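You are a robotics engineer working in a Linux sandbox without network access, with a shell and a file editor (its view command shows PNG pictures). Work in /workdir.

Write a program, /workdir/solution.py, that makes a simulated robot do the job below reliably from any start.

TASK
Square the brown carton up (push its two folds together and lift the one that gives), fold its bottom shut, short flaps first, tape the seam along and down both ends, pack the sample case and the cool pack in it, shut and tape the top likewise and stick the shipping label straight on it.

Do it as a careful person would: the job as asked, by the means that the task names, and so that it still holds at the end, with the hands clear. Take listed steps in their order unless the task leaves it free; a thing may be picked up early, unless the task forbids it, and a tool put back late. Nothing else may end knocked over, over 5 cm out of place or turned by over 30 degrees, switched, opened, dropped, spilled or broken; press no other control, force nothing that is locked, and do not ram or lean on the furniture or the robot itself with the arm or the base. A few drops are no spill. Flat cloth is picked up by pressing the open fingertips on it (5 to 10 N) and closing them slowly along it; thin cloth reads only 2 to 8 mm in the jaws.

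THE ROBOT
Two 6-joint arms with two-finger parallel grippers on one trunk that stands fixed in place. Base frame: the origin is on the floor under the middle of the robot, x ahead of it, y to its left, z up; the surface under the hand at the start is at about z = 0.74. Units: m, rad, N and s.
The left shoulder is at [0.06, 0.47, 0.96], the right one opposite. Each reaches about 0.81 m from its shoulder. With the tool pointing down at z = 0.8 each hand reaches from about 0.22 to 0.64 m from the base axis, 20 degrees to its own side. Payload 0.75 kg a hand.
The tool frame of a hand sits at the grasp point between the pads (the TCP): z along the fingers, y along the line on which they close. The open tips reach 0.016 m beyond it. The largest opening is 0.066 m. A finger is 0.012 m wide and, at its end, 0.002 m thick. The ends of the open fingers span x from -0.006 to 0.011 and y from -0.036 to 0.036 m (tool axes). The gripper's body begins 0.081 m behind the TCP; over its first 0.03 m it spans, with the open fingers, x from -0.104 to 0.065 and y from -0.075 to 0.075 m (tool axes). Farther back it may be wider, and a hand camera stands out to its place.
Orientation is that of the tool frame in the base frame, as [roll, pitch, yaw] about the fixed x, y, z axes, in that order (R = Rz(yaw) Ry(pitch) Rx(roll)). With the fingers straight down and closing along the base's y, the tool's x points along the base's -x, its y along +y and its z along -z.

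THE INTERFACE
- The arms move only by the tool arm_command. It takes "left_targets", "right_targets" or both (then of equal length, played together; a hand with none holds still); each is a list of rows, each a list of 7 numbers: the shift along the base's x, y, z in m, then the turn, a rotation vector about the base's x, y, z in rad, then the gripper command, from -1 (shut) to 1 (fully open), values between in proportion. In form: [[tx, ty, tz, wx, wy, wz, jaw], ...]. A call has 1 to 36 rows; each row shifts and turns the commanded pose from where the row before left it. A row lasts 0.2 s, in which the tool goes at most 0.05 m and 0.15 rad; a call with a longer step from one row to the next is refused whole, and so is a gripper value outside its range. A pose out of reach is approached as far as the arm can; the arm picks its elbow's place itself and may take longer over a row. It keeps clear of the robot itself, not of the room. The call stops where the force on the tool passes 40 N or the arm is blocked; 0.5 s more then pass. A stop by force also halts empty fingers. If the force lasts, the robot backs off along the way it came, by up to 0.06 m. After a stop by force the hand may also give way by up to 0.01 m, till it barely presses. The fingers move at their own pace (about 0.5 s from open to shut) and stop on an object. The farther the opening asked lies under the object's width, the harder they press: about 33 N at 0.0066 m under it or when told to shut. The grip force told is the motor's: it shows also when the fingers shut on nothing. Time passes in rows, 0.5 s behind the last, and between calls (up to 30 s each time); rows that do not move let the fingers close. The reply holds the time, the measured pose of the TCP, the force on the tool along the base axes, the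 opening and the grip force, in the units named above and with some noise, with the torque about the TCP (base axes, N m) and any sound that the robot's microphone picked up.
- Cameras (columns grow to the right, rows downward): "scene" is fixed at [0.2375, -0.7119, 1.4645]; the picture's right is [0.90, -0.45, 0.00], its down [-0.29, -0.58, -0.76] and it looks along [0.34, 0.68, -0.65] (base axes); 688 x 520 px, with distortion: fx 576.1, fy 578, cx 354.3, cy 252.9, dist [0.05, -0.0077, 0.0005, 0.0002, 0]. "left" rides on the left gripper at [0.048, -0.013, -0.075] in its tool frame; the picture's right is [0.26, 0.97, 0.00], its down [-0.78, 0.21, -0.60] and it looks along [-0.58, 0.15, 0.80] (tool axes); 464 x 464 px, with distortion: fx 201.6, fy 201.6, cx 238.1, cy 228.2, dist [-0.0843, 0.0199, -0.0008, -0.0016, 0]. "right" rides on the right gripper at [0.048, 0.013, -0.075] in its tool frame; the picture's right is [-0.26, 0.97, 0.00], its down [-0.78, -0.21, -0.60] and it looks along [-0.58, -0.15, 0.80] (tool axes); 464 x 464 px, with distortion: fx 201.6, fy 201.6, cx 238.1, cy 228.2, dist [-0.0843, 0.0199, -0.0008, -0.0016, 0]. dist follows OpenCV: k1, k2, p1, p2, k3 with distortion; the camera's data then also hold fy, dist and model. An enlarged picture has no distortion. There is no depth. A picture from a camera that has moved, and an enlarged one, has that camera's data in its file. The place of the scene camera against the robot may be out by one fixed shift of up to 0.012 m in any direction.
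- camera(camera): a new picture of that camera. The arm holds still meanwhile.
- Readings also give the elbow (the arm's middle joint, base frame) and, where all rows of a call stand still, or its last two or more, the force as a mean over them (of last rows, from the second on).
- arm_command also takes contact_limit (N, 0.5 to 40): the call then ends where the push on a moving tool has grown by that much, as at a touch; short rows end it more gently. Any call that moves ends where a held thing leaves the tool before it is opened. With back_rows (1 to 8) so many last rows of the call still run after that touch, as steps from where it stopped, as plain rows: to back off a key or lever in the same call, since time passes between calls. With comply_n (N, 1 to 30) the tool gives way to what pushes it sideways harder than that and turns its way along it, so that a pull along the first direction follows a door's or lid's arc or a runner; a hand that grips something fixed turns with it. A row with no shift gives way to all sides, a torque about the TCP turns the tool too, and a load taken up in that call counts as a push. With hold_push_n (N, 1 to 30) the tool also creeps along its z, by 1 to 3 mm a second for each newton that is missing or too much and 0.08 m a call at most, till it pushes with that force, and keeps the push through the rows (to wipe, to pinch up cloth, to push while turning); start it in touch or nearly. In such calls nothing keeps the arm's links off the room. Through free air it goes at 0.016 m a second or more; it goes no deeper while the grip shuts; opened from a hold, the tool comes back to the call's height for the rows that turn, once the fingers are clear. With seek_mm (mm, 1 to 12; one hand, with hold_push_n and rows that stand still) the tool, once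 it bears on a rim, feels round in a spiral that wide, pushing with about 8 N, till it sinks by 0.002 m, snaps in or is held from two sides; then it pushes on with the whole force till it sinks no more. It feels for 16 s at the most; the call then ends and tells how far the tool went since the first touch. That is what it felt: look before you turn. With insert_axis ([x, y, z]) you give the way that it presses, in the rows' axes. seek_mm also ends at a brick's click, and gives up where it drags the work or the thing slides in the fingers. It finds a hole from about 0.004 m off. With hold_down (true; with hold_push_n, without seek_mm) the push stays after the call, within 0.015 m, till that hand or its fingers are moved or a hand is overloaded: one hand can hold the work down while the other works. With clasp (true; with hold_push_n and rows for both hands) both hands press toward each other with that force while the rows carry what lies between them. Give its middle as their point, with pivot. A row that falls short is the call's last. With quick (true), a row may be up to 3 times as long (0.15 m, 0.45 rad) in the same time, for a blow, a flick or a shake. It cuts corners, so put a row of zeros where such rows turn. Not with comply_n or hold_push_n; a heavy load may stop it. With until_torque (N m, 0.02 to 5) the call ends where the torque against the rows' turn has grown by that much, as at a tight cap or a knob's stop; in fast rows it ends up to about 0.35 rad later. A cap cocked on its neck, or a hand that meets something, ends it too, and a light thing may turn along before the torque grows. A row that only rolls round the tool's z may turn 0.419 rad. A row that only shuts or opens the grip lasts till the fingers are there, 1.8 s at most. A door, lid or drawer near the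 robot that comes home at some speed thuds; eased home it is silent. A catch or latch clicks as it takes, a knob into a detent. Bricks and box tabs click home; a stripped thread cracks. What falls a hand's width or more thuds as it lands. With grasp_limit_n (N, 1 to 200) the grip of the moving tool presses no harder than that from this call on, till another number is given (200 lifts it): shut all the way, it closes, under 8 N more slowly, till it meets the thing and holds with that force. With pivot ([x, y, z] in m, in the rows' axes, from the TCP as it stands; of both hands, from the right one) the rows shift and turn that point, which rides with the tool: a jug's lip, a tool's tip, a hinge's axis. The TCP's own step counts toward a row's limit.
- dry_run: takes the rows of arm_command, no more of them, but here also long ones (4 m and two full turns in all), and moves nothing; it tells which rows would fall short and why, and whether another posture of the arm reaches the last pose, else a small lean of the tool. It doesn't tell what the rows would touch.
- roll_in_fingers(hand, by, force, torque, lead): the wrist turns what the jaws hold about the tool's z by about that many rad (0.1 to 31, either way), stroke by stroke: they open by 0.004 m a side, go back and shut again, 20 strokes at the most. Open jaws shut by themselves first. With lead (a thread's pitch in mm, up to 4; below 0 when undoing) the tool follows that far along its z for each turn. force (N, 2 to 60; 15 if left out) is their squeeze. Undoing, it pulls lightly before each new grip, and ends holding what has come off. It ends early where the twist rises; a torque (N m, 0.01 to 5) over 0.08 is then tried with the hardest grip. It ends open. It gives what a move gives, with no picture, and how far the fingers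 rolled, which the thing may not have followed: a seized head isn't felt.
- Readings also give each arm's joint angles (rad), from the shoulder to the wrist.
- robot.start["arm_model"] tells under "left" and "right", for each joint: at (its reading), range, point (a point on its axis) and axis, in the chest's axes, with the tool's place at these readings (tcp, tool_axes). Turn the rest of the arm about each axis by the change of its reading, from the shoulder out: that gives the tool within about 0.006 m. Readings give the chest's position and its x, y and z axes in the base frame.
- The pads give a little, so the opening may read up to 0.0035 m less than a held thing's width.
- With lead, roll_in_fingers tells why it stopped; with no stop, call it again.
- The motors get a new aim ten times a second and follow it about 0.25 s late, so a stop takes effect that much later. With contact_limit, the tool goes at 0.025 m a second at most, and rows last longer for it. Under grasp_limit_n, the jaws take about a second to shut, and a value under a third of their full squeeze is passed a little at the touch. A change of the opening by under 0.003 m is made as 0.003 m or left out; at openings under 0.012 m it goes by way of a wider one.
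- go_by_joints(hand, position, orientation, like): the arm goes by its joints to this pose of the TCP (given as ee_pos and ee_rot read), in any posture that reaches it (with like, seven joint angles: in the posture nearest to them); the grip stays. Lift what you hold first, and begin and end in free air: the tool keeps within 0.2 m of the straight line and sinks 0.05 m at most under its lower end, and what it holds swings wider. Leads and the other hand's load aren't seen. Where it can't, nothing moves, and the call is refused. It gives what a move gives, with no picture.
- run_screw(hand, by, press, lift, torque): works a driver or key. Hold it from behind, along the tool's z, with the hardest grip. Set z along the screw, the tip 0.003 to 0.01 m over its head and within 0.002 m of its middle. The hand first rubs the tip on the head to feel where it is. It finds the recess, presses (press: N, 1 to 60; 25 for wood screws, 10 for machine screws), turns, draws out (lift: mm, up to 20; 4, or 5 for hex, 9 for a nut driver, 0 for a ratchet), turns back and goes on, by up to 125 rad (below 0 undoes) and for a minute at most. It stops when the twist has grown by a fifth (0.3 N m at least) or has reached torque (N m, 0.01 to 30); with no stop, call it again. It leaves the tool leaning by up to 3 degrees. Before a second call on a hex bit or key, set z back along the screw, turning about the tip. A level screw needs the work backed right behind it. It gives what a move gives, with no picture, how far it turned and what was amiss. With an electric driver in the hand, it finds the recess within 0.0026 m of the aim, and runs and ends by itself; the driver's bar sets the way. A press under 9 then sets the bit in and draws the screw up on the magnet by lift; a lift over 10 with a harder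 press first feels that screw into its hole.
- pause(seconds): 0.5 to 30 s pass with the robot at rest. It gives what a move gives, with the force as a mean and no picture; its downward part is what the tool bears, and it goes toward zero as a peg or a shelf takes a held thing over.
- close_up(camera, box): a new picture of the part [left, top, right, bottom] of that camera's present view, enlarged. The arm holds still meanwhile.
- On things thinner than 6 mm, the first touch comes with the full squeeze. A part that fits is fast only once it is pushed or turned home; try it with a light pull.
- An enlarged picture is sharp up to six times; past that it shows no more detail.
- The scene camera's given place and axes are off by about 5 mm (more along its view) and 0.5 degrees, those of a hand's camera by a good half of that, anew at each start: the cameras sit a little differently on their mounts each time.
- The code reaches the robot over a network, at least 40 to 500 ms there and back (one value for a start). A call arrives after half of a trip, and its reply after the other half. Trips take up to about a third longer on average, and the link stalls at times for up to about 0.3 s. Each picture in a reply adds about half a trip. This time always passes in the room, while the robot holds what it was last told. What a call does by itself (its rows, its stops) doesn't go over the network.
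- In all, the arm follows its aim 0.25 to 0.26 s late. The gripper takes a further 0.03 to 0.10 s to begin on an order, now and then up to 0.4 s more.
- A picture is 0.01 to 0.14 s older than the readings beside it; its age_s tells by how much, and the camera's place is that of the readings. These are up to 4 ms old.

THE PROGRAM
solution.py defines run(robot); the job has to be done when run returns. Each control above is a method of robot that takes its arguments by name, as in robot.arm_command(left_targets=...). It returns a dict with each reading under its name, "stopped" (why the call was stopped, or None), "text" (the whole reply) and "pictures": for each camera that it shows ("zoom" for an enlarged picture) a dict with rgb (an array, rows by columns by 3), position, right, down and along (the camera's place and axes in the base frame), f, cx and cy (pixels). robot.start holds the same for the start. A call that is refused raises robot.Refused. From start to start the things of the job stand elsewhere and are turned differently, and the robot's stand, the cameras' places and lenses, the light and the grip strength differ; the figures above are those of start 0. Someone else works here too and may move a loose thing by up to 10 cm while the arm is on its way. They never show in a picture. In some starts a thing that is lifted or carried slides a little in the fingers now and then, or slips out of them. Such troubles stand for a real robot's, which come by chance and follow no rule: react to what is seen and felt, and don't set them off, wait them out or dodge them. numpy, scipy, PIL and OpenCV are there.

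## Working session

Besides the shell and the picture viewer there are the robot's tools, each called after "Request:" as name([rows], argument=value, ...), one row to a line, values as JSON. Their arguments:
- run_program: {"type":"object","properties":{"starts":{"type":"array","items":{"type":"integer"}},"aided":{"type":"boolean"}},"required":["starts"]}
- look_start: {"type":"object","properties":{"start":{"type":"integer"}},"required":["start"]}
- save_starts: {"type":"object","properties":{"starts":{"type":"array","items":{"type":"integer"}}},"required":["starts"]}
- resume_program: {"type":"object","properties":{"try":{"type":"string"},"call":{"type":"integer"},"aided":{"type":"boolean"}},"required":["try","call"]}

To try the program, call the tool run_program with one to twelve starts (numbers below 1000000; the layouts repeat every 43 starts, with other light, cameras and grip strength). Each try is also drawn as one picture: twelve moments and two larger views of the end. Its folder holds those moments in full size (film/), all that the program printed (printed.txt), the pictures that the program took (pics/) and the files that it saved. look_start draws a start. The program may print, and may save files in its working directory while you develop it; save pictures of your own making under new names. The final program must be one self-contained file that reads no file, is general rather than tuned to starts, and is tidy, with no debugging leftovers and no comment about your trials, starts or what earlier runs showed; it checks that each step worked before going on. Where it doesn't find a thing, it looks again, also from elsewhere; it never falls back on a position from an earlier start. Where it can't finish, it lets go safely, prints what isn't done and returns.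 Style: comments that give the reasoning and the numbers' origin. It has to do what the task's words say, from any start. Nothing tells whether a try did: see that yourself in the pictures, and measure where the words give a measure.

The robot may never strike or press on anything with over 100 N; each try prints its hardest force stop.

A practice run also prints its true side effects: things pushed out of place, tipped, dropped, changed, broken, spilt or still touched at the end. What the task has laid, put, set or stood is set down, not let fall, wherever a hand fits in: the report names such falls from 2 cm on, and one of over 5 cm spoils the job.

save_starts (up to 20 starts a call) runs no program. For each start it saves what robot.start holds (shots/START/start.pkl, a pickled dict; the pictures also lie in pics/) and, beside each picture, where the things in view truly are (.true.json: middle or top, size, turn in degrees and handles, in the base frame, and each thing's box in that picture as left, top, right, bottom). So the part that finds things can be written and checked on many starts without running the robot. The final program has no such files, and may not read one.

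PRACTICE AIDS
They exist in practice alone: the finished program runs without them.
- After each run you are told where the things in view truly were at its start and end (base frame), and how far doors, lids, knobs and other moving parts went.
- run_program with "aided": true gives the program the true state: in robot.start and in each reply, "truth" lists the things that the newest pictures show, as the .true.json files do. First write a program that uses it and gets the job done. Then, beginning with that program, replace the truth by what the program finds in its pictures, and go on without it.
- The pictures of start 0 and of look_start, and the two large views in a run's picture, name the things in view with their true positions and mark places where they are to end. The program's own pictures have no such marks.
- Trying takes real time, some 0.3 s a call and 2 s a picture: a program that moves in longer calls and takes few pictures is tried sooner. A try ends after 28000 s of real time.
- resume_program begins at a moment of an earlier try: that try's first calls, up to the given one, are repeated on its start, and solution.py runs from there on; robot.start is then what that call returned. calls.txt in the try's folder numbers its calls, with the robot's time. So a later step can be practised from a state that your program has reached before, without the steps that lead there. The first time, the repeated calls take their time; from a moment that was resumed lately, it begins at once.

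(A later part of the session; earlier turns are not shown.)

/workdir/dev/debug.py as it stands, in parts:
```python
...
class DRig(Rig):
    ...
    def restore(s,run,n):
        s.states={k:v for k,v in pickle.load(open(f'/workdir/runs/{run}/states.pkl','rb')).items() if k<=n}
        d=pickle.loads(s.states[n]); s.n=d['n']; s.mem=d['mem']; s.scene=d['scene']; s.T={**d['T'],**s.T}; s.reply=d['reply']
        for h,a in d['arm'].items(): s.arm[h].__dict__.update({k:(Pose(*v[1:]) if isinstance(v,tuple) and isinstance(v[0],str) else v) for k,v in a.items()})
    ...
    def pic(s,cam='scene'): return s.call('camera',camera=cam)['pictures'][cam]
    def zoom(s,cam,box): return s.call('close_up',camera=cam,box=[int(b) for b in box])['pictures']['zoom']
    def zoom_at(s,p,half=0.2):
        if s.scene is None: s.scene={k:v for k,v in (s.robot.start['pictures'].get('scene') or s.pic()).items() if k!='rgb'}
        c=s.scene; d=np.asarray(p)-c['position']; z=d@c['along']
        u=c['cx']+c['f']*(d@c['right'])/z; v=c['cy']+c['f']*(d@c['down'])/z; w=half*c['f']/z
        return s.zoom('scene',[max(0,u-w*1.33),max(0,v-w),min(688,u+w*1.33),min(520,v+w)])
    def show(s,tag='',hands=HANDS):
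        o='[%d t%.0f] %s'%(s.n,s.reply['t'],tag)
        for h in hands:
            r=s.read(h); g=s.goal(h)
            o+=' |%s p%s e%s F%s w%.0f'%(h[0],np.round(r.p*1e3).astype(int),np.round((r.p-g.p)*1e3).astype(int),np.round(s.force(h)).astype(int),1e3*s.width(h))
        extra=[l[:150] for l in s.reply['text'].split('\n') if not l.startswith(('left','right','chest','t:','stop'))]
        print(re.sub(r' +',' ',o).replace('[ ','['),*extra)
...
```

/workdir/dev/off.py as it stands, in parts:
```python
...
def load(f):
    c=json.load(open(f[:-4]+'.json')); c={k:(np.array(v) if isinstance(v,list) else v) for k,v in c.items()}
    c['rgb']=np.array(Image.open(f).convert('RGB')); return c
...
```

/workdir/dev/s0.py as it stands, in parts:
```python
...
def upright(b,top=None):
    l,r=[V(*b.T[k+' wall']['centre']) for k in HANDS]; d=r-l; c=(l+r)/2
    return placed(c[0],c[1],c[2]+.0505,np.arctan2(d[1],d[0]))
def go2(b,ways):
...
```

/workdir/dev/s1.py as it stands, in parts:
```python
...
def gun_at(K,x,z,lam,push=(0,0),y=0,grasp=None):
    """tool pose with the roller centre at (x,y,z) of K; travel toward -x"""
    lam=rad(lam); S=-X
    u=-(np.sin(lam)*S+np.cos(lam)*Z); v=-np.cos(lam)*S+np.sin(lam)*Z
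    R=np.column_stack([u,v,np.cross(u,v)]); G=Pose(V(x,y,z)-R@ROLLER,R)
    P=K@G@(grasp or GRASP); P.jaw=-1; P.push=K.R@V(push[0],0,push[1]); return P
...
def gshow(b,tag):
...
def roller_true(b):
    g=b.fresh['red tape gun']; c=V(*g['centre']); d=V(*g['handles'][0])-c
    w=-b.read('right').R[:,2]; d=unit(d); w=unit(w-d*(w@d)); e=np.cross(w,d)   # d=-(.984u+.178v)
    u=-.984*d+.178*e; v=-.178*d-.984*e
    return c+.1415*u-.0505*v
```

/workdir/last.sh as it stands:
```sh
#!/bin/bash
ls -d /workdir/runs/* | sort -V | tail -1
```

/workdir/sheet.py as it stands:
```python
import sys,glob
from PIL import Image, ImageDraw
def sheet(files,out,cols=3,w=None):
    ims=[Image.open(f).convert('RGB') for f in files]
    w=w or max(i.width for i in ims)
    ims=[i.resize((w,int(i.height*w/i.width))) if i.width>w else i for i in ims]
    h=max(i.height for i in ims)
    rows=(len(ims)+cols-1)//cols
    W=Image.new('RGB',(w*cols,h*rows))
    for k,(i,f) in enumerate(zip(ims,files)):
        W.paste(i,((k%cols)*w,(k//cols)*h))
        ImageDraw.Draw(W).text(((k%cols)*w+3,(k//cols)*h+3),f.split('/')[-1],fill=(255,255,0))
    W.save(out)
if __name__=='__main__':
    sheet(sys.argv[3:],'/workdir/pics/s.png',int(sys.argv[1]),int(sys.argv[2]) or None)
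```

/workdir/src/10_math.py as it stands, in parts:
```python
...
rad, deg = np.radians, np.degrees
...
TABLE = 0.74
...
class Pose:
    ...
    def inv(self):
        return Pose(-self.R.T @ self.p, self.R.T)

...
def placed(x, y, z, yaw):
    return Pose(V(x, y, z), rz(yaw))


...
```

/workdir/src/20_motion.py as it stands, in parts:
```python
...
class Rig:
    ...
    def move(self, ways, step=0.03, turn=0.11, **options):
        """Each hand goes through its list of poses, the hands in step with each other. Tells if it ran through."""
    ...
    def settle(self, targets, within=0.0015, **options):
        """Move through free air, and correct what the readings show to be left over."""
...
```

```bash
cd /workdir; cat dev/debug.py dev/s0.py dev/s1.py dev/e20.py dev/e21.py; cat mk.sh res.sh
```

```text
import sys, pickle, copy, time
np.set_printoptions(precision=4, suppress=True, linewidth=200)
class DRig(Rig):
    def __init__(s,robot):
        s.n=0; s.T={}; s.hist=[]; s.states={}; s.mem={}; s.scene=None
        super().__init__(robot); s.note(robot.start)
    def note(s,r):
        if r.get('truth'):
            s.fresh={t['name'].replace('brown carton ',''):t for t in r['truth']}; s.T.update(s.fresh)
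    def snap(s): s.states[s.n]=pickle.dumps(dict(arm={h:{k:(('P',v.p,v.R,v.jaw,v.push) if isinstance(v,Pose) else v) for k,v in a.__dict__.items()} for h,a in s.arm.items()},n=s.n,mem=s.mem,scene=s.scene,T=s.T,reply={k:v for k,v in s.reply.items() if k!='pictures'}))
    def restore(s,run,n):
        s.states={k:v for k,v in pickle.load(open(f'/workdir/runs/{run}/states.pkl','rb')).items() if k<=n}
        d=pickle.loads(s.states[n]); s.n=d['n']; s.mem=d['mem']; s.scene=d['scene']; s.T={**d['T'],**s.T}; s.reply=d['reply']
        for h,a in d['arm'].items(): s.arm[h].__dict__.update({k:(Pose(*v[1:]) if isinstance(v,tuple) and isinstance(v[0],str) else v) for k,v in a.items()})
    def call(s,name,**k):
        s.snap(); r=super().call(name,**k); s.n+=1; s.note(r)
        s.hist.append((name,k,{a:b for a,b in r.items() if a!='pictures'}))
        why=(r.get('stopped') or '')+' '.join(l for l in r['text'].split('\n') if 'out of reach' in l)
        if why and 'as was asked' not in why: print('  STOP',s.n,why[:200])
        return r
    def pic(s,cam='scene'): return s.call('camera',camera=cam)['pictures'][cam]
    def zoom(s,cam,box): return s.call('close_up',camera=cam,box=[int(b) for b in box])['pictures']['zoom']
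    def zoom_at(s,p,half=0.2):
        if s.scene is None: s.scene={k:v for k,v in (s.robot.start['pictures'].get('scene') or s.pic()).items() if k!='rgb'}
        c=s.scene; d=np.asarray(p)-c['position']; z=d@c['along']
        u=c['cx']+c['f']*(d@c['right'])/z; v=c['cy']+c['f']*(d@c['down'])/z; w=half*c['f']/z
        return s.zoom('scene',[max(0,u-w*1.33),max(0,v-w),min(688,u+w*1.33),min(520,v+w)])
    def show(s,tag='',hands=HANDS):
        o='[%d t%.0f] %s'%(s.n,s.reply['t'],tag)
        for h in hands:
            r=s.read(h); g=s.goal(h)
            o+=' |%s p%s e%s F%s w%.0f'%(h[0],np.round(r.p*1e3).astype(int),np.round((r.p-g.p)*1e3).astype(int),np.round(s.force(h)).astype(int),1e3*s.width(h))
        extra=[l[:150] for l in s.reply['text'].split('\n') if not l.startswith(('left','right','chest','t:','stop'))]
        print(re.sub(r' +',' ',o).replace('[ ','['),*extra)
    def carton(s):
        o='    '; c=s.fresh.get('brown carton')
        if c: o+='C%s y%d t%s '%(c['centre'],c['yaw'],c['tilt'])
        for k,t in sorted(s.fresh.items()):
            if 'now' in t and abs(t['now'])>=1 and k not in ('right wall','left wall'): o+=''.join(w[0] for w in k.split()[:2])+':%d '%(t['now'] if k!='back wall' else 180-t['now'])
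        print(o)
def run(robot):
    sys.stdout=open('log.txt','w',buffering=1)
    b=DRig(robot)
    try: main(b)
    except SystemExit: print('GUARD')
    finally:
        b.snap(); pickle.dump(b.hist,open('hist.pkl','wb')); pickle.dump(b.states,open('states.pkl','wb'))
L_,W_,H_,FL=0.21,0.145,0.101,0.074
def tip_pose(p,R,jaw=None,push=ZERO): return Pose(p-TIP*R[:,2],R,jaw,push)
def go(b,targets):
    t={}
    for h,p in targets.items():
        a=b.arm[h]; t[h]=(p,a.solve(p))
    b.swing(t); b.trim(*targets); 
def square(b,C):
    def L(x,z,t,F=(0,0)):
        t=rad(t); return C@tip_pose(V(x,0,z),frame(V(np.sin(t),0,-np.cos(t)),y=Y),-1,V(F[0],0,F[1]))
    def R(x,z,F=(0,0),t=22):
        t=rad(t); return C@tip_pose(V(x,0,z)-.033*V(np.cos(t),0,-np.sin(t)),frame(V(-np.sin(t),0,-np.cos(t)),x=-Y),1,V(F[0],0,F[1]))
    def loc(h,w): return C.R.T@(b.read(h).p-w.p)
    go(b,dict(left=L(-.125,.2,20),right=R(.27,.2)))
    b.settle(dict(left=L(-.118,.02,20),right=R(.265,.02))); b.show('over')
    b.move(dict(left=L(-.118,-.02,20)),contact_limit=4); zl=loc('left',L(0,0,20))[2]
    b.move(dict(right=R(.265,-.02)),contact_limit=4); zr=loc('right',R(0,0))[2]; b.show('down'); print(zl,zr)
    b.move(dict(right=R(.265,zr+.02),left=L(-.118,zl+.01,20)),step=.005); b.trim('left','right')
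    b.settle(dict(right=R(.26,zr+.009),left=L(-.118,zl,20)),step=.005); b.show('up')
    b.move(dict(right=R(.228,zr+.009)),step=.005); b.show('in'); b.carton()
    xc=loc('right',R(0,0))[0]; xl=loc('left',L(0,0,20))[0]; print(xl,xc,loc('right',R(0,zr)))
    def at(th,f,dx=0,down=0,dr=0):
        th=rad(th); d=unit([L_+W_*np.cos(th),W_*np.sin(th)])
        return R(xc-W_+(W_+dr)*np.cos(th)+dx,zr+.004+(W_+dr)*np.sin(th),-f*d-down*V(np.cos(th),np.sin(th)))
    b.move(dict(left=L(xl,zl,20,(6,0)),right=at(2,8))); b.show('squeeze')
    b.move(dict(left=L(xl,zl,20,(13,0)),right=at(10,15)),step=.005); b.show('10'); b.carton()
    b.move(dict(left=[L(xl,zl,20,(11,0)),L(xl,zl,20,(4,0))],right=[at(20,13),at(40,5,0,2)]),step=.01); b.show('40'); b.carton()
    b.move(dict(left=[L(xl+.02*k,zl+.005+.001*k,20+4*k,(2,0)) for k in range(1,6)],right=[at(40+8*k,2,.02*k,4) for k in range(1,6)]),step=.01); b.show('80'); b.carton()
    b.move(dict(left=L(xl+.11,.014,50,(3,0)),right=at(92,2,.11,7)),step=.005); b.show('92'); b.carton()
    b.move(dict(left=[L(xl+.07,.016,50),L(-.12,.12,45),L(-.2,.25,20)],right=[at(98,1,.11,8),at(103,1,.11,8)]),step=.015); b.show('left off'); b.carton()
    b.move(dict(right=[at(t,1,.11,5) for t in (110,118,126,134)]),step=.01); b.show('134'); b.carton()
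    b.pause(8); b.carton()
    b.move(dict(right=[at(t,0,.11,0,d) for t,d in ((126,.002),(116,.003),(106,.004),(96,.006),(86,.012),(76,.03))]+[R(.33,.25)]),step=.01); b.show('back'); b.carton()
def path_between(A,B,lo,hi,clear=.015,n=8):
    """box poses from A to B, the corners (lo..hi in box axes) just clear of the table"""
    corners=V(*[(x,y,z) for x in (lo[0],hi[0]) for y in (lo[1],hi[1]) for z in (lo[2],hi[2])])
    out=[A]
    for k in range(n+1):
        P=A.toward(B,k/n); out.append(P.but(shift=Z*(TABLE+clear-(P@corners)[:,2].min())))
    return out+[B]
def clasp_plan(b,path,n_left,half,jaw=0.0,verbose=True,off=ZERO,phs=(-30,-20,-10,0,10,20,30)):
    """n_left: outward wall normal (box axes) for left hand"""
    mid=path[len(path)//2]; res={}
    for h,s in (('left',1),('right',-1)):
        n=s*n_left; arm=b.arm[h]; best=[]
        down=mid.R.T@(-Z); down=unit(down-n*(down@n))
        for inc in (25,30,35,40):
            for ph in phs:
                d=rot(n*rad(ph))@down; z=-n*np.cos(rad(inc))+d*np.sin(rad(inc))
                for blk in (1,-1):
                    if blk==1 and inc>40: continue
                    R=frame(z,x=blk*d); g=tip_pose(off+n*(half+.006*np.sin(rad(inc))),R,jaw_for(jaw))
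                    poses=[path[0]@g.but(shift=n*.04)]+[P@g for P in path]+[path[-1]@g.but(shift=n*.04)]
                    low=min((p@BODY)[:,2].min() for p in poses)-TABLE
                    for flip in (0,1):
                        q0=arm.solve(poses[0])
                        if flip: q0=wrap(q0*V(1,1,1,1,-1,1)+V(0,0,0,np.pi,0,np.pi))
                        qs,m=arm.follow(poses,q0)
                        best.append((min(m,.3)+min(0,low-.075)*10-.002*abs(inc-35)-.001*abs(ph)-.1*flip,m,low,inc,ph,blk,flip,g,qs))
        best.sort(key=lambda t:-t[0]); res[h]=best[0]
        if verbose:
            for t in best[:2]: print(h,np.round(t[:7],3),np.round(t[8][0],2),np.round(t[8][-1],2))
    return res
def clasp(b,path,n_left,half,force=6,off=ZERO,**kw):
    pl=clasp_plan(b,path,n_left,half,off=off,**kw); N=dict(left=n_left,right=-n_left); G={h:pl[h][7] for h in HANDS}
    pre={h:path[0]@G[h].but(shift=N[h]*.04) for h in HANDS}
    up={h:pre[h].but(shift=.12*Z) for h in HANDS}
    b.swing({h:(up[h],b.arm[h].solve(up[h],pl[h][8][0])) for h in HANDS}); b.trim(*HANDS)
    b.settle({h:[pre[h],path[0]@G[h].but(shift=N[h]*.015)] for h in HANDS}); b.show('pre')
    b.move({h:path[0]@G[h].but(push=-N[h]*force) for h in HANDS},step=.005); b.show('clasped'); b.carton()
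    b.move({h:[P@G[h].but(push=-N[h]*force) for P in path[1:len(path)//2+1]] for h in HANDS},step=.012,turn=.07); b.show('mid'); b.carton(); b.zoom_at(path[0].p,.25)
    b.move({h:[P@G[h].but(push=-N[h]*force) for P in path[len(path)//2+1:]] for h in HANDS},step=.012,turn=.07); b.show('end'); b.carton(); b.zoom_at(path[-1].p,.25)
    b.move({h:[path[-1]@G[h],path[-1]@G[h].but(shift=N[h]*.04)] for h in HANDS},step=.01); b.show('open'); b.carton()
def upright(b,top=None):
    l,r=[V(*b.T[k+' wall']['centre']) for k in HANDS]; d=r-l; c=(l+r)/2
    return placed(c[0],c[1],c[2]+.0505,np.arctan2(d[1],d[0]))
def go2(b,ways):
    t={}
    for h,w in ways.items():
        a=b.arm[h]; c=[]
        for flip in (0,1):
            q0=a.solve(w[0])
            if flip: q0=wrap(q0*V(1,1,1,1,-1,1)+V(0,0,0,np.pi,0,np.pi))
            qs,m=a.follow(w,q0); c.append((min(m,.25)-.05*(q0[4]*a.q[4]<0),m,qs))
        _,m,qs=max(c,key=lambda t:t[0]); print(h,'margin %.2f'%m,np.round(qs[0],2),np.round(qs[-1],2)); t[h]=(w[0],qs[0])
    b.swing(t); b.trim(*ways)
ROLLER=V(.1415,-.0505,0)
GRASP=Pose(V(-.042,-.017,-.008),frame(-Z,x=-X))
def gun_at(K,x,z,lam,push=(0,0),y=0,grasp=None):
    """tool pose with the roller centre at (x,y,z) of K; travel toward -x"""
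    lam=rad(lam); S=-X
    u=-(np.sin(lam)*S+np.cos(lam)*Z); v=-np.cos(lam)*S+np.sin(lam)*Z
    R=np.column_stack([u,v,np.cross(u,v)]); G=Pose(V(x,y,z)-R@ROLLER,R)
    P=K@G@(grasp or GRASP); P.jaw=-1; P.push=K.R@V(push[0],0,push[1]); return P
def straddle(K,x,z,f=0,t=40,az=0):
    t=rad(t); R=rz(rad(az))@frame(V(np.sin(t),0,-np.cos(t)),x=Z)
    return K@tip_pose(V(x,0,z+.006*np.sin(t)),R,1,-f*Z)
def take_gun(b):
    g=b.T['red tape gun']; G=placed(*g['centre'],rad(g['yaw'])); b.mem['gun']=(G.p,G.R)
    P=(G@GRASP).but(jaw=jaw_for(.05))
    go2(b,dict(right=[P.but(shift=.15*Z),P])); b.settle(dict(right=[P.but(shift=.05*Z),P])); b.show('at gun')
    b.move(dict(right=[P.but(jaw=-1)]*3),grasp_limit_n=200); b.show('grip')
    b.arm['right'].load=(3,GRASP.inv()@V(.03,0,0)); b.arm['right'].point=GRASP.inv()@ROLLER
    b.move(dict(right=[P.but(shift=.03*Z,jaw=-1),P.but(shift=.3*Z,jaw=-1)]),step=.02); b.show('lifted')
def gun_true(b):
    g=b.fresh.get('red tape gun'); print('    gun',g and {k:g[k] for k in ('centre','yaw','tilt','handles') if k in g},[k for k in b.fresh if 'tape' in k and 'gun' not in k])
def gshow(b,tag):
    b.show(tag,['right']); g=b.fresh.get('red tape gun'); s='     Tq%s dR%s'%(b.reply['right_wrist_torque'],np.round(deg(rotvec(b.read('right').R@b.goal('right').R.T)),1))
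    if g:
        d=V(*g['handles'][0])-V(*g['centre']); u=-b.read('right').R[:,0]; w=-b.read('right').R[:,2]
        # handle = centre -.094u -.017v
        a=np.arctan2(d[2],d[0])-np.arctan2(.094,-.017); v=V(np.cos(a),0,np.sin(a)); u=V(np.sin(a),0,-np.cos(a))
        s+=' roller%s lam%.0f'%(np.round(1e3*(upright(b).inv()@roller_true(b))),deg(a))
    print(s,[k for k in b.fresh if 'tape' in k and 'gun' not in k],end=''); b.carton()
    if b.width('right')>.0245 or b.halted: b.zoom_at(upright(b).p,.2); raise SystemExit
def hand_zoom(b,h,p,half=60):
    c=b.pic(h); d=p-c['position']; z=d@c['along']; u=c['cx']+c['f']*(d@c['right'])/z; v=c['cy']+c['f']*(d@c['down'])/z
    return b.zoom(h,np.clip([u-half,v-half,u+half,v+half],0,464))

def yaw_to(b,K,K2):
    g=Pose(V(0,-.0745,.04),frame(-Z,y=Y),jaw_for(.03))
    way=[K@g.but(shift=.07*Z),K@g]+[(K.toward(K2,f)@g).but(shift=.02*Z) for f in (0,.25,.5,.75,1)]
    go2(b,dict(right=way)); b.settle(dict(right=way[:2]))
    b.move(dict(right=[way[1].but(jaw=-1)]*3),grasp_limit_n=15)
    b.move(dict(right=way[2].but(jaw=-1)),step=.01)
    b.move(dict(right=[w.but(jaw=-1) for w in way[3:]]),step=.015,turn=.1)
    b.move(dict(right=(K2@g).but(jaw=-1)),step=.01)
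    b.move(dict(right=[K2@g,K2@g,K2@g.but(shift=.09*Z)])); b.show('off'); b.carton()
def long_flaps(b,K):
    N=dict(left=Y,right=-Y)
    def F(h,phi,t,f=0,gap=0,r=.05):
        n=N[h]; phi,t=rad(phi),rad(t); along=-n*np.sin(phi)+Z*np.cos(phi); out=n*np.cos(phi)+Z*np.sin(phi)
        R=frame(-n*np.sin(t)-Z*np.cos(t),x=Z)
        p=n*.0745+r*along+out*(.002+gap+.006*abs(R[:,0]@out))
        return K@tip_pose(p,R,-1,-out*f)
    seq=[(10,50,1),(20,48,2),(30,46,3),(50,43,3),(70,40,4),(90,38,8)]
    go2(b,{h:[F(h,0,50,0,.04).but(shift=.08*Z),F(h,0,50,0,.015)]+[F(h,*s) for s in seq] for h in HANDS})
    b.settle({h:F(h,0,50,0,.015) for h in HANDS})
    b.move({h:[F(h,*s) for s in seq] for h in HANDS},step=.008); b.show('folded'); b.carton()
    b.pause(10); b.carton()
    b.move({h:[F(h,70,40),F(h,50,43),F(h,30,46,0,.04)] for h in HANDS},step=.01); b.show('off'); b.carton()
def side_hold(K,x,z,f=0,t=45):
    t=rad(t); return K@tip_pose(V(x,.052,z+.006*np.sin(t)),rz(rad(-60))@frame(V(np.sin(t),0,-np.cos(t)),x=Z),-1,-f*Z)

def roller_true(b):
    g=b.fresh['red tape gun']; c=V(*g['centre']); d=V(*g['handles'][0])-c
    w=-b.read('right').R[:,2]; d=unit(d); w=unit(w-d*(w@d)); e=np.cross(w,d)   # d=-(.984u+.178v)
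    u=-.984*d+.178*e; v=-.178*d-.984*e
    return c+.1415*u-.0505*v
def main(b):
    b.restore('035_start24',54)
    for a in b.arm.values(): a.point=TIP*Z
    b.trim(*HANDS)
    K=upright(b); K2=placed(.385,-.125,K.p[2],rad(-5))
    b.move({h:b.goal(h).but(shift=V(0,.1*b.arm[h].side,.1)) for h in HANDS})
    b.move(dict(left=b.goal('left').but(shift=V(-.05,.12,0))))
    yaw_to(b,K,K2); K=upright(b); print(K.p,deg(K.yaw))
    b.move(dict(right=b.goal('right').but(shift=V(0,-.1,.02))))
    long_flaps(b,K); K=upright(b)
    b.move({h:b.goal(h).but(shift=V(0,.06*b.arm[h].side,.08)) for h in HANDS})
    take_gun(b); gun_true(b)
    S=lambda z,f=0: straddle(K,-.078,z,f,az=-28,t=48)
    go2(b,dict(left=[S(.1),S(0)]))
    b.settle(dict(left=S(.045))); b.carton()
    b.move(dict(left=[S(z,f) for z,f in ((.025,3),(.012,6),(.003,8),(.002,14))]),step=.005); b.show('press'); b.carton()
    path=[gun_at(K,*a) for a in ((.145,.03,0),(.14,-.045,-5),(.121,-.045,-5),(.121,.014,-5),(.05,.014,0),(-.05,.014,0),(-.121,.014,45),(-.121,-.055,47),(-.121,-.055,25))]
    go2(b,dict(right=path)); gshow(b,'gun ready')
    b.settle(dict(right=[gun_at(K,.145,-.06,-5),gun_at(K,.133,-.05,-5)]),step=.015); gshow(b,'near')
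    b.move(dict(right=gun_at(K,.121,-.048,-5)),step=.005); gshow(b,'at')
    for f in (3,5,7):
        b.move(dict(right=[gun_at(K,.121,-.046,-5,(-f,0))]*2),step=.005); gshow(b,'press %.1f'%f)
    b.zoom('right',[190,330,320,460])
    b.move(dict(right=gun_at(K,.121,-.01,-5,(-5,0))),step=.005); gshow(b,'up')
    b.zoom('right',[190,330,320,460])
def main(b):
    b.restore('046_start24',94)
    K=upright(b); y=-.012
    G=lambda x,z,l,p=(0,0): gun_at(K,x,z,l,p,y=y*min(1,(.13-x)/.05))
    b.move(dict(right=[G(.121,.006,-5,(-4,0)),G(.117,.02,-5,(-2,0)),G(.1,.024,-5),G(.08,.022,-3)]),step=.005); gshow(b,'over')
    b.move(dict(right=[G(.076,.016,-3,(0,-2)),G(.07,.014,0,(0,-6))]),step=.005); gshow(b,'down')
    b.zoom('right',[190,330,320,460])
    b.move(dict(right=G(-.035,.014,0,(0,-6))),step=.008); gshow(b,'top')
    b.zoom('right',[190,330,320,460]); b.pic('left')
    S=lambda x,z,f=0: straddle(K,x,z,f,az=-28,t=48)
    b.move(dict(left=[S(-.078,.002),S(-.085,.03),S(-.085,.06).but(shift=K.R@V(0,.08,0),jaw=-1),side_hold(K,0,.06).but(shift=K.R@V(0,.04,0)),side_hold(K,.03,.02)])); b.show('left over'); b.carton()
    b.move(dict(left=[side_hold(K,.03,.002),side_hold(K,.03,.002,16)]),step=.005); b.show('left holds'); b.carton()
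    b.zoom_at(K.p,.18)
    b.move(dict(right=[G(-.07,.014,25,(0,-6)),G(-.1,.014,45,(0,-6))]),step=.008,turn=.06); gshow(b,'edge')
    b.move(dict(right=[G(-.11,.014,47,(0,-3)),G(-.122,.008,47),G(-.122,-.008,47,(3,0)),G(-.121,-.015,47,(6,0))]),step=.005); gshow(b,'round')
    b.move(dict(right=G(-.121,-.06,47,(6,0))),step=.005); gshow(b,'down')
    b.zoom('right',[190,330,320,460]); b.zoom_at(K.p,.18)
    for l in (40,33,26,19):
        b.move(dict(right=G(-.121,-.06,l,(3,0))),turn=.05); gshow(b,'lean %d'%l)
        b.zoom('right',[190,330,320,460])
#!/bin/bash
cd /workdir; cat src/[1-8]*.py dev/debug.py "$@" > solution.py; python3 -m py_compile solution.py
#!/bin/bash
cd /workdir; L=$(./last.sh); echo $L $(date +%T); cat $L/log.txt; tail -n 8 $L/printed.txt | grep -v '^$'; python3 sheet.py ${1:-3} ${2:-450} $(ls $L/pics/*.png | grep -v /000_) 2>/dev/null
```

```bash
cd /workdir; cat runs/048_start24/log.txt; python3 - <<'E'
import pickle
h=pickle.load(open('runs/048_start24/hist.pkl','rb'))
for i,(n,k,r) in enumerate(h):
    t=[l for l in r['text'].split('\n') if not l.startswith(('left','right','chest','t:'))]
    print(95+i,n,r.get('t'),t, sorted(x['name'] for x in r.get('truth',[]) if 'tape' in x['name']))
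E
ls runs/048_start24 runs/048_start24/pics; cat runs/048_start24/printed.txt | tail -30
```

```text
[95 t282] over |r p[512 -141 1119] e[0 -1 1] F[9 2 -5] w22
     Tq[-0.01, 0.06, 0.19] dR[-0.5  0.2 -0. ] roller[80.  7. 18.] lam-1 []    C[0.38, -0.192, 0.864] y-9 t90 bb:90 bw:89 fb:90 lb:90 rb:90 
[96 t284] down |r p[494 -141 1117] e[2 -3 5] F[6 1 5] w22 heard: snap, rip
     Tq[-0.04, 0.09, 0.15] dR[-0.  -0.7 -0.3] roller[74.  7. 14.] lam2 []    C[0.38, -0.192, 0.864] y-9 t90 bb:90 bw:89 fb:90 lb:90 rb:90 
[98 t287] top |r p[391 -125 1117] e[2 -4 5] F[5 2 6] w22 heard: rip, rip
     Tq[0.06, 0.13, 0.15] dR[-0.  -1.1 -0.4] roller[-29.   8.  15.] lam3 []    C[0.38, -0.192, 0.864] y-9 t90 bb:90 bw:89 fb:90 lb:90 rb:90 
  STOP 101 left hand out of reach, approached as far as the arm can: row 13 (row 13: joint 6 at its end (1 is at the shoulder); short by 0.004 m and 0.017 rad)
[101 t291] left over |l p[367 -17 991] e[0 0 0] F[-3 5 -1] w0 |r p[390 -125 1117] e[1 -4 5] F[4 1 5] w22
    C[0.38, -0.193, 0.864] y-9 t90 bb:90 bw:89 fb:90 lb:90 rb:90 
  STOP 102 left hand out of reach, approached as far as the arm can: row 2 (row 2: joint 6 at its end (1 is at the shoulder); short by 0.005 m and 0.017 rad)
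[102 t292] left holds |l p[369 -21 988] e[0 0 0] F[-4 4 -1] w0 |r p[390 -125 1117] e[1 -4 5] F[4 1 5] w22
    C[0.38, -0.193, 0.864] y-9 t90 bb:90 bw:89 fb:90 lb:90 rb:90 
[104 t298] edge |r p[186 -92 1080] e[0 -1 -2] F[2 3 2] w22 heard: rip, rip, rip, rip
     Tq[-0.19, -0.34, -0.08] dR[-1.   0.5 -0.6] roller[-99.   9.  14.] lam46 []    C[0.379, -0.194, 0.864] y-9 t90 bb:90 bw:89 fb:90 lb:90 rb:90 
[105 t301] round |r p[173 -91 1051] e[12 -4 2] F[0 0 0] w22
     Tq[-0.06, 0.33, -0.02] dR[-0.5 -2.3 -2.4] roller[-121.   12.   -5.] lam51 []    C[0.401, -0.199, 0.864] y-7 t90 bb:90 bw:89 fb:90 lb:90 rb:90 
[106 t304] down |r p[176 -90 1006] e[15 -3 2] F[0 1 0] w22
     Tq[-0.07, 0.31, 0.04] dR[-0.6 -2.4 -3.2] roller[-120.   10.  -51.] lam50 []    C[0.402, -0.2, 0.864] y-7 t90 bb:90 bw:89 fb:90 lb:90 rb:90 
[109 t305] lean 40 |r p[186 -92 1018] e[7 -1 2] F[0 0 -10] w22
     Tq[0.14, 0.23, 0.0] dR[-0.7 -2.1 -1.2] roller[-131.   16.  -53.] lam43 []    C[0.402, -0.2, 0.864] y-7 t90 bb:90 bt:1 bw:89 fb:90 lb:90 rb:90 
[111 t306] lean 33 |r p[206 -95 1028] e[6 -2 2] F[0 0 -10] w22
     Tq[0.24, 0.22, 0.01] dR[-0.7 -2.3 -1.1] roller[-129.   13.  -54.] lam36 []    C[0.402, -0.2, 0.864] y-7 t90 bb:90 bw:89 fb:90 lb:90 rb:90 
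[113 t308] lean 26 |r p[226 -99 1036] e[5 -3 2] F[-1 0 -7] w22
     Tq[-0.1, 0.25, -0.1] dR[-0.8 -2.4 -1.2] roller[-132.   15.  -55.] lam30 []    C[0.405, -0.2, 0.864] y-7 t90 bb:90 bw:89 fb:90 lb:90 rb:90 
[115 t309] lean 19 |r p[249 -103 1040] e[6 -3 1] F[-4 -3 -2] w22
     Tq[-0.09, 0.3, -0.09] dR[-0.7 -2.1 -1.1] roller[-142.   15.  -58.] lam23 []    C[0.417, -0.201, 0.864] y-7 t90 bb:90 bw:89 fb:90 lb:90 rb:90 
95 arm_command 281.8 [] ['red tape gun']
96 arm_command 283.6 ['heard: snap, rip'] ['red tape gun']
97 close_up None ['3.07 times; it has an f, cx and cy of its own'] ['red tape gun']
98 arm_command 287.2 ['heard: rip, rip'] ['red tape gun']
99 close_up None ['3.07 times; it has an f, cx and cy of its own'] ['red tape gun']
100 camera None ['taken'] ['red tape gun']
101 arm_command 290.6 [] ['red tape gun']
102 arm_command 291.6 [] ['red tape gun']
103 close_up None ['2.48 times; it has an f, cx and cy of its own'] ['red tape gun']
104 arm_command 297.9 ['heard: rip, rip, rip, rip'] ['red tape gun']
105 arm_command 301.1 [] ['red tape gun']
106 arm_command 303.5 [] ['red tape gun']
107 close_up None ['3.07 times; it has an f, cx and cy of its own'] ['red tape gun']
108 close_up None ['2.48 times; it has an f, cx and cy of its own'] ['red tape gun']
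109 arm_command 305.1 [] ['red tape gun']
110 close_up None ['3.07 times; it has an f, cx and cy of its own'] ['red tape gun']
111 arm_command 306.5 [] ['red tape gun']
112 close_up None ['3.07 times; it has an f, cx and cy of its own'] ['red tape gun']
113 arm_command 307.8 [] ['red tape gun']
114 close_up None ['3.07 times; it has an f, cx and cy of its own'] ['red tape gun']
115 arm_command 309.2 [] ['red tape gun']
116 close_up None ['3.07 times; it has an f, cx and cy of its own'] ['red tape gun']
runs/048_start24:
calls.txt
film
film.png
hist.pkl
log.txt
pics
printed.txt
solution.py
states.pkl

runs/048_start24/pics:
129_zoom.json
129_zoom.png
132_zoom.json
132_zoom.png
134_zoom.json
134_zoom.png
135_left.json
135_left.png
138_zoom.json
138_zoom.png
143_zoom.json
143_zoom.png
144_zoom.json
144_zoom.png
146_zoom.json
146_zoom.png
148_zoom.json
148_zoom.png
150_zoom.json
150_zoom.png
152_zoom.json
152_zoom.png
```

```bash
cd /workdir; cat > dev/e22.py <<'E'
def main(b):
    b.restore('048_start24',98)
    K=upright(b); y=-.012
    G=lambda x,z,l,p=(0,0): gun_at(K,x,z,l,p,y=y)
    b.move(dict(right=G(-.035,.014,-35,(0,-4))),turn=.08); gshow(b,'lean')
    for l in (-42,-48,-53,-58,-63,-68):
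        b.move(dict(right=G(-.035,.014+max(0,.027*np.sin(rad(-l-52))),l,(0,-4))),turn=.05); gshow(b,'lean %d'%l)
        b.zoom('right',[190,330,320,460])
    b.move(dict(right=G(-.035,.07,-60)),step=.01); gshow(b,'up')
    b.zoom('right',[190,330,320,460]); b.zoom_at(K.p,.18)
E
./mk.sh dev/s0.py dev/s1.py dev/e22.py
```

```text
(no output)
```

Request:
resume_program(try="048_start24", call=98, aided=true)

```text
start 24: the program ran to its end; ended at 299 s after 16 calls; force stops 0; side effects: shipper back bottom is still touched; shipper front bottom is still touched; tape gun is still touched; picture: runs/049_start24/film.png
truly, at the start (base frame, m): brown carton middle [0.367, -0.028, 0.742], turned -90.0 degrees; sample case middle [0.414, 0.22, 0.771], turned -90.0 degrees; brown carton inside top [0.322, -0.028, 0.816], turned -90.0 degrees; cool pack middle [0.31, 0.22, 0.761], turned -90.0 degrees; shipping label middle [0.536, 0.19, 0.815], turned -90.0 degrees; brown carton left wall middle [0.367, 0.005, 0.748], turned to 2.0 degrees (shut 90.0, open 0.0); brown carton left bottom flap middle [0.283, 0.005, 0.748], turned to 0.0 degrees (shut 90.0, open 0.0); brown carton front bottom flap middle [0.279, -0.028, 0.742], turned to 0.0 degrees (shut 90.0, open 0.0); brown carton back wall middle [0.367, -0.173, 0.751], turned to 178.0 degrees (shut 90.0, open 0.0); brown carton left top flap middle [0.451, 0.005, 0.748], turned to 0.0 degrees (shut 90.0, open 0.0); brown carton back bottom flap middle [0.279, -0.173, 0.751], turned to 0.0 degrees (shut 90.0, open 0.0); brown carton front top flap middle [0.455, -0.028, 0.742], turned to 0.0 degrees (shut 90.0, open 0.0); brown carton back top flap middle [0.455, -0.173, 0.751],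 turned to 0.0 degrees (shut 90.0, open 0.0); cold goods tray middle [0.362, 0.22, 0.748], turned -90.0 degrees; label feeder middle [0.562, 0.19, 0.777], turned -90.0 degrees; red tape gun middle [0.407, -0.4, 0.769], turned 0.0 degrees
truly, at the end (base frame, m): brown carton middle [0.378, -0.2, 0.864], turned -9.0 degrees; sample case middle [0.414, 0.22, 0.771], turned -90.0 degrees; brown carton inside top [0.39, -0.127, 0.908], turned -9.0 degrees; cool pack middle [0.31, 0.22, 0.761], turned -90.0 degrees; shipping label middle [0.536, 0.19, 0.815], turned -90.0 degrees; brown carton left bottom flap middle [0.321, -0.117, 0.91], turned to 90.7 degrees (shut 90.0, open 0.0); brown carton left wall middle [0.284, -0.111, 0.864], turned to 89.8 degrees (shut 90.0, open 0.0); red tape gun middle [0.498, -0.147, 1.011], turned 172.0 degrees; brown carton back bottom flap middle [0.395, -0.09, 0.914], turned to 90.4 degrees (shut 90.0, open 0.0); brown carton front bottom flap middle [0.384, -0.164, 0.914], turned to 90.4 degrees (shut 90.0, open 0.0); brown carton back wall middle [0.401, -0.054, 0.864], turned to 90.2 degrees (shut 90.0, open 0.0); brown carton left top flap middle [0.284, -0.111, 0.78], turned to -0.0 degrees (shut 90.0, open 0.0); brown carton right bottom flap middle [0.459, -0.138, 0.91], turned to 90.7 degrees (shut 90.0, open 0.0); brown carton right wall middle [0.495, -0.143, 0.864], turned to 89.8 degrees (shut 90.0, open 0.0); brown carton back top flap middle [0.401, -0.052, 0.776], turned to -1.8 degrees (shut 90.0, open 0.0); brown carton right top flap middle [0.495, -0.143, 0.78], turned to -0.0 degrees (shut 90.0, open 0.0)
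truly, parts that move: brown carton left wall turns from 90 (shut) to 0 (open) degrees: 2 at the start, 2 to 89.8 on the way, 89.8 at the end; brown carton left bottom flap turns from 90 (shut) to 0 (open) degrees: 0 at the start, 0 to 90.7 on the way, 90.7 at the end; brown carton front bottom flap turns from 90 (shut) to 0 (open) degrees: 0 at the start, 0 to 90.4 on the way, 90.4 at the end; brown carton back wall turns from 90 (shut) to 0 (open) degrees: 178 at the start, 90.2 to 178 on the way, 90.2 at the end; brown carton left top flap turns from 90 (shut) to 0 (open) degrees: 0 at the start, 0 to 0 on the way, -0 at the end; brown carton back bottom flap turns from 90 (shut) to 0 (open) degrees: 0 at the start, 0 to 90.4 on the way, 90.4 at the end; brown carton front top flap turns from 90 (shut) to 0 (open) degrees: 0 at the start, 0 to 0 on the way, 0 at the end; brown carton back top flap turns from 90 (shut) to 0 (open) degrees: 0 at the start, -1.8 to 0 on the way, -1.8 at the end
```

```bash
cd /workdir; ./res.sh 4 380
```

```text
/workdir/runs/049_start24 08:39:59
[99 t289] lean |r p[483 -136 1059] e[-4 1 0] F[-5 -1 2] w22 heard: rip
     Tq[0.06, 0.61, -0.19] dR[-0.7  0.8  0.8] roller[-47.   1.  14.] lam-36 []    C[0.38, -0.192, 0.864] y-9 t90 bb:90 bw:89 fb:90 lb:90 rb:90 
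[100 t291] lean -42 |r p[497 -135 1049] e[-5 4 6] F[-5 0 6] w22
     Tq[-0.2, 0.33, -0.13] dR[-0.1 -1.6  1.1] roller[-44.  -3.  17.] lam-41 []    C[0.38, -0.194, 0.864] y-9 t90 bb:90 bw:89 fb:90 lb:90 rb:90 
[102 t292] lean -48 |r p[510 -136 1044] e[-3 4 18] F[-4 1 12] w22
     Tq[-0.13, 0.4, -0.16] dR[ 1.2 -2.2  0.7] roller[-42.  -6.  28.] lam-47 []    C[0.379, -0.197, 0.864] y-9 t90 bb:90 bw:89 fb:90 lb:90 rb:90 
[104 t293] lean -53 |r p[521 -141 1040] e[0 0 27] F[-2 1 18] w22
     Tq[-0.07, 0.6, -0.16] dR[ 2.2 -1.9  0.2] roller[-39.  -7.  38.] lam-52 []    C[0.379, -0.2, 0.864] y-9 t90 bb:90 bw:89 fb:90 lb:90 rb:90 
[106 t294] lean -58 |r p[533 -149 1033] e[6 -6 33] F[-1 1 20] w22
     Tq[0.03, 0.71, -0.03] dR[ 3.  -1.8 -1. ] roller[-35.  -6.  53.] lam-59 []    C[0.378, -0.205, 0.863] y-9 t90 bb:90 bw:89 fb:90 lb:90 rb:90 
[108 t295] lean -63 |r p[543 -154 1026] e[10 -11 39] F[-1 -1 23] w22
     Tq[-0.06, 0.64, -0.17] dR[ 3.6 -2.5 -1.8] roller[-29.  -6.  62.] lam-64 []    C[0.377, -0.209, 0.862] y-9 t90 bb:90 bw:89 fb:90 lb:90 rb:90 
[110 t296] lean -68 |r p[551 -159 1020] e[15 -15 47] F[1 -1 27] w22
     Tq[-0.03, 0.74, -0.03] dR[ 4.2 -2.9 -2.5] roller[-24.  -6.  74.] lam-69 []    C[0.377, -0.212, 0.862] y-9 t90 bb:90 bw:89 fb:90 lb:90 rb:90 
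[112 t299] up |r p[531 -145 1049] e[1 -2 2] F[3 0 -9] w22
     Tq[0.15, -0.21, 0.05] dR[-0.2 -0.7  0.1] roller[-37.  -5.  68.] lam-59 []    C[0.378, -0.201, 0.864] y-9 t90 bb:90 bw:89 fb:90 lb:90 rb:90 
```

View /workdir/pics/s.png

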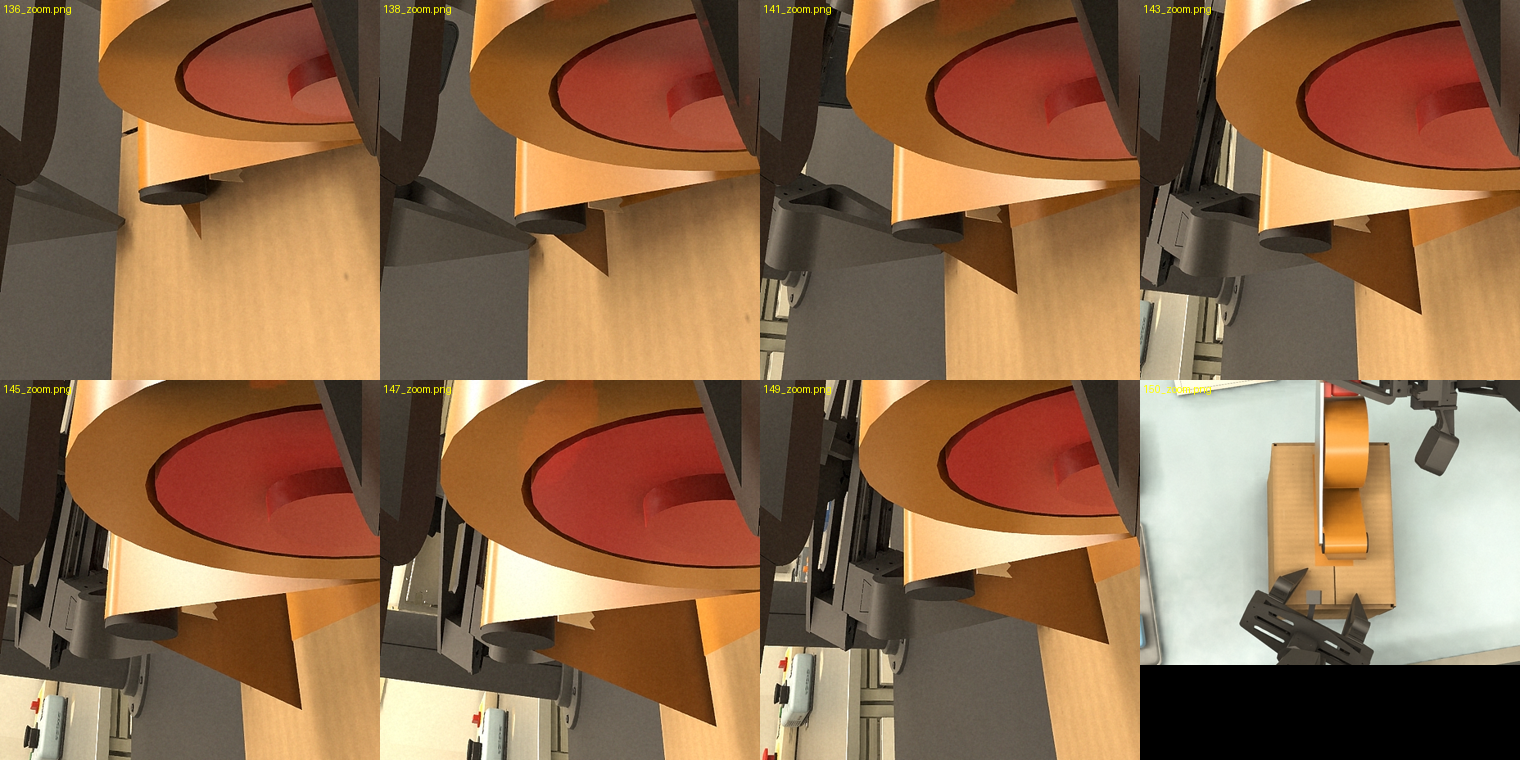

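```bash
cd /workdir; cat > dev/e23.py <<'E'
def main(b):
    b.restore('046_start24',80)
    K=placed(.4,-.33,TABLE,0)
    G=lambda x,z,l=0,p=(0,0): gun_at(K,x,z,l,p)
    def sh(tag):
        b.show(tag,['right'])
        if 'red tape gun' in b.fresh: print('      ',np.round(1e3*(K.inv()@roller_true(b))))
    go2(b,dict(right=[G(.15,.12),G(.15,.012),G(-.15,.012)]))
    b.settle(dict(right=G(.16,.04))); sh('over')
    x=.16
    for hop in (.015,.022,.03,.04,.05):
        b.move(dict(right=[G(x,.016),G(x,.014,0,(0,-7))]),step=.005); sh('down')
        x-=.022
        b.move(dict(right=G(x,.014,0,(0,-7))),step=.005); sh('roll')
        b.move(dict(right=[G(x,.03),G(x-hop,.03)]),step=.005); sh('hop %.3f'%hop); x-=hop
    b.move(dict(right=[G(x,.016),G(x,.014,0,(0,-7))]),step=.005); sh('down')
    x-=.022
    b.move(dict(right=G(x,.014,0,(0,-7))),step=.005); sh('roll')
    for z in (.06,.1,.14,.18,.22,.26,.3):
        b.move(dict(right=G(x,z)),step=.01); sh('up %.2f'%z)
    b.zoom_at(K.p,.25); b.pic()
E
./mk.sh dev/s0.py dev/s1.py dev/e23.py
```

```text
(no output)
```

Request:
resume_program(try="046_start24", call=80, aided=true)

```text
start 24: the program ran to its end; ended at 301 s after 30 calls; force stops 0; side effects: tape gun is still touched; picture: runs/050_start24/film.png
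truly, at the start (base frame, m): brown carton middle [0.367, -0.028, 0.742], turned -90.0 degrees; sample case middle [0.414, 0.22, 0.771], turned -90.0 degrees; brown carton inside top [0.322, -0.028, 0.816], turned -90.0 degrees; cool pack middle [0.31, 0.22, 0.761], turned -90.0 degrees; shipping label middle [0.536, 0.19, 0.815], turned -90.0 degrees; brown carton left wall middle [0.367, 0.005, 0.748], turned to 2.0 degrees (shut 90.0, open 0.0); brown carton left bottom flap middle [0.283, 0.005, 0.748], turned to 0.0 degrees (shut 90.0, open 0.0); brown carton front bottom flap middle [0.279, -0.028, 0.742], turned to 0.0 degrees (shut 90.0, open 0.0); brown carton back wall middle [0.367, -0.173, 0.751], turned to 178.0 degrees (shut 90.0, open 0.0); brown carton left top flap middle [0.451, 0.005, 0.748], turned to 0.0 degrees (shut 90.0, open 0.0); brown carton back bottom flap middle [0.279, -0.173, 0.751], turned to 0.0 degrees (shut 90.0, open 0.0); brown carton front top flap middle [0.455, -0.028, 0.742], turned to 0.0 degrees (shut 90.0, open 0.0); brown carton back top flap middle [0.455, -0.173, 0.751], turned to 0.0 degrees (shut 90.0, open 0.0); cold goods tray middle [0.362, 0.22, 0.748], turned -90.0 degrees; label feeder middle [0.562, 0.19, 0.777], turned -90.0 degrees; red tape gun middle [0.407, -0.4, 0.769], turned 0.0 degrees
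truly, at the end (base frame, m): brown carton middle [0.379, -0.198, 0.864], turned -9.0 degrees; sample case middle [0.414, 0.22, 0.771], turned -90.0 degrees; brown carton inside top [0.39, -0.125, 0.909], turned -9.0 degrees; cool pack middle [0.31, 0.22, 0.761], turned -90.0 degrees; shipping label middle [0.536, 0.19, 0.815], turned -90.0 degrees; red tape gun middle [0.323, -0.324, 1.183], turned 92.0 degrees; brown carton back bottom flap middle [0.398, -0.079, 0.939], turned to 49.5 degrees (shut 90.0, open 0.0); brown carton back wall middle [0.402, -0.051, 0.864], turned to 90.3 degrees (shut 90.0, open 0.0); brown carton left bottom flap middle [0.321, -0.114, 0.913], turned to 87.1 degrees (shut 90.0, open 0.0); brown carton right bottom flap middle [0.46, -0.135, 0.913], turned to 87.0 degrees (shut 90.0, open 0.0); brown carton front bottom flap middle [0.383, -0.17, 0.938], turned to 51.5 degrees (shut 90.0, open 0.0); brown carton left wall middle [0.285, -0.109, 0.864], turned to 89.7 degrees (shut 90.0, open 0.0); brown carton right wall middle [0.496, -0.141, 0.864], turned to 89.7 degrees (shut 90.0, open 0.0); brown carton back top flap middle [0.402, -0.051, 0.776], turned to 0.1 degrees (shut 90.0, open 0.0); brown carton left top flap middle [0.285, -0.109, 0.78], turned to -0.0 degrees (shut 90.0, open 0.0); label feeder middle [0.562, 0.19, 0.777], turned -90.0 degrees
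truly, parts that move: brown carton left wall turns from 90 (shut) to 0 (open) degrees: 2 at the start, 2 to 91.8 on the way, 89.7 at the end; brown carton left bottom flap turns from 90 (shut) to 0 (open) degrees: 0 at the start, 0 to 89.6 on the way, 87.1 at the end; brown carton front bottom flap turns from 90 (shut) to 0 (open) degrees: 0 at the start, -2 to 88.4 on the way, 51.5 at the end; brown carton back wall turns from 90 (shut) to 0 (open) degrees: 178 at the start, 88.2 to 178 on the way, 90.3 at the end; brown carton left top flap turns from 90 (shut) to 0 (open) degrees: 0 at the start, 0 to 0 on the way, -0 at the end; brown carton back bottom flap turns from 90 (shut) to 0 (open) degrees: 0 at the start, 0 to 84.5 on the way, 49.5 at the end; brown carton front top flap turns from 90 (shut) to 0 (open) degrees: 0 at the start, -0.2 to 1.8 on the way, 1.8 at the end; brown carton back top flap turns from 90 (shut) to 0 (open) degrees: 0 at the start, 0 to 2 on the way, 0.1 at the end
```

```bash
cd /workdir; ./res.sh 2 700
```

```text
/workdir/runs/050_start24 08:43:28
right margin 0.31 [-0.1   0.73  1.19  1.54  1.66  1.22] [-0.23  0.32  2.56  1.35  1.63  0.25]
[84 t256] over |r p[594 -321 962] e[0 1 -2] F[-1 0 -7] w22
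       [157.  23.  36.]
[85 t258] down |r p[593 -322 940] e[0 0 2] F[-1 0 5] w22
       [159.  23.  13.]
[86 t260] roll |r p[573 -323 940] e[1 -1 3] F[8 0 2] w22
       [139.  22.  14.]
[87 t262] hop 0.015 |r p[558 -323 956] e[2 -1 2] F[9 -1 -8] w22
       [123.  22.  29.]
[88 t264] down |r p[556 -322 939] e[-1 0 2] F[-1 0 5] w22
       [121.  22.  13.]
[89 t266] roll |r p[535 -324 940] e[1 -2 2] F[7 -1 2] w22
       [101.  21.  14.]
[90 t268] hop 0.022 |r p[514 -321 956] e[1 1 2] F[7 -1 -8] w22
       [79. 26. 30.]
[91 t270] down |r p[512 -321 939] e[-1 1 2] F[-1 1 4] w22
       [79. 23. 14.]
[92 t271] roll |r p[491 -322 939] e[0 0 1] F[6 0 2] w22
       [56. 22. 13.]
[93 t274] hop 0.030 |r p[462 -321 957] e[2 1 3] F[6 -1 -8] w22
       [28. 25. 31.]
[94 t276] down |r p[460 -321 938] e[0 1 1] F[0 0 3] w22
       [26. 23. 13.]
[95 t277] roll |r p[440 -322 939] e[2 0 1] F[5 1 -1] w22
       [ 6. 23. 14.]
[96 t280] hop 0.040 |r p[401 -323 956] e[2 -1 3] F[6 0 -8] w22
       [-36.  25.  32.]
[97 t282] down |r p[398 -323 938] e[0 -1 1] F[0 0 2] w22
       [-36.  21.  14.]
[98 t284] roll |r p[376 -322 938] e[-1 0 1] F[5 0 -4] w22
       [-58.  23.  14.]
[99 t287] hop 0.050 |r p[327 -323 958] e[1 -1 4] F[4 0 -9] w22
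       [-107.   24.   34.]
[100 t289] down |r p[326 -323 939] e[0 -1 1] F[-1 0 -2] w22
       [-107.   22.   15.]
[101 t291] roll |r p[303 -323 938] e[-1 -1 0] F[4 -1 -8] w22
       [-131.   22.   14.]
[102 t292] up 0.06 |r p[305 -323 987] e[0 -1 3] F[-1 0 -8] w22
       [-132.   24.   63.]
[103 t294] up 0.10 |r p[308 -324 1029] e[3 -2 5] F[-1 1 -8] w22
       [-129.   22.  105.]
[104 t295] up 0.14 |r p[306 -324 1070] e[2 -2 7] F[0 0 -8] w22
       [-128.   21.  144.]
[105 t297] up 0.18 |r p[306 -324 1109] e[2 -2 6] F[2 1 -8] w22
       [-128.   22.  183.]
[106 t298] up 0.22 |r p[306 -323 1150] e[2 -1 7] F[0 0 -6] w22
       [-128.   20.  223.]
[107 t299] up 0.26 |r p[307 -323 1189] e[2 -1 5] F[1 1 -7] w22
       [-127.   21.  261.]
[108 t301] up 0.30 |r p[307 -323 1228] e[3 -1 5] F[1 0 -8] w22
       [-127.   22.  301.]
```

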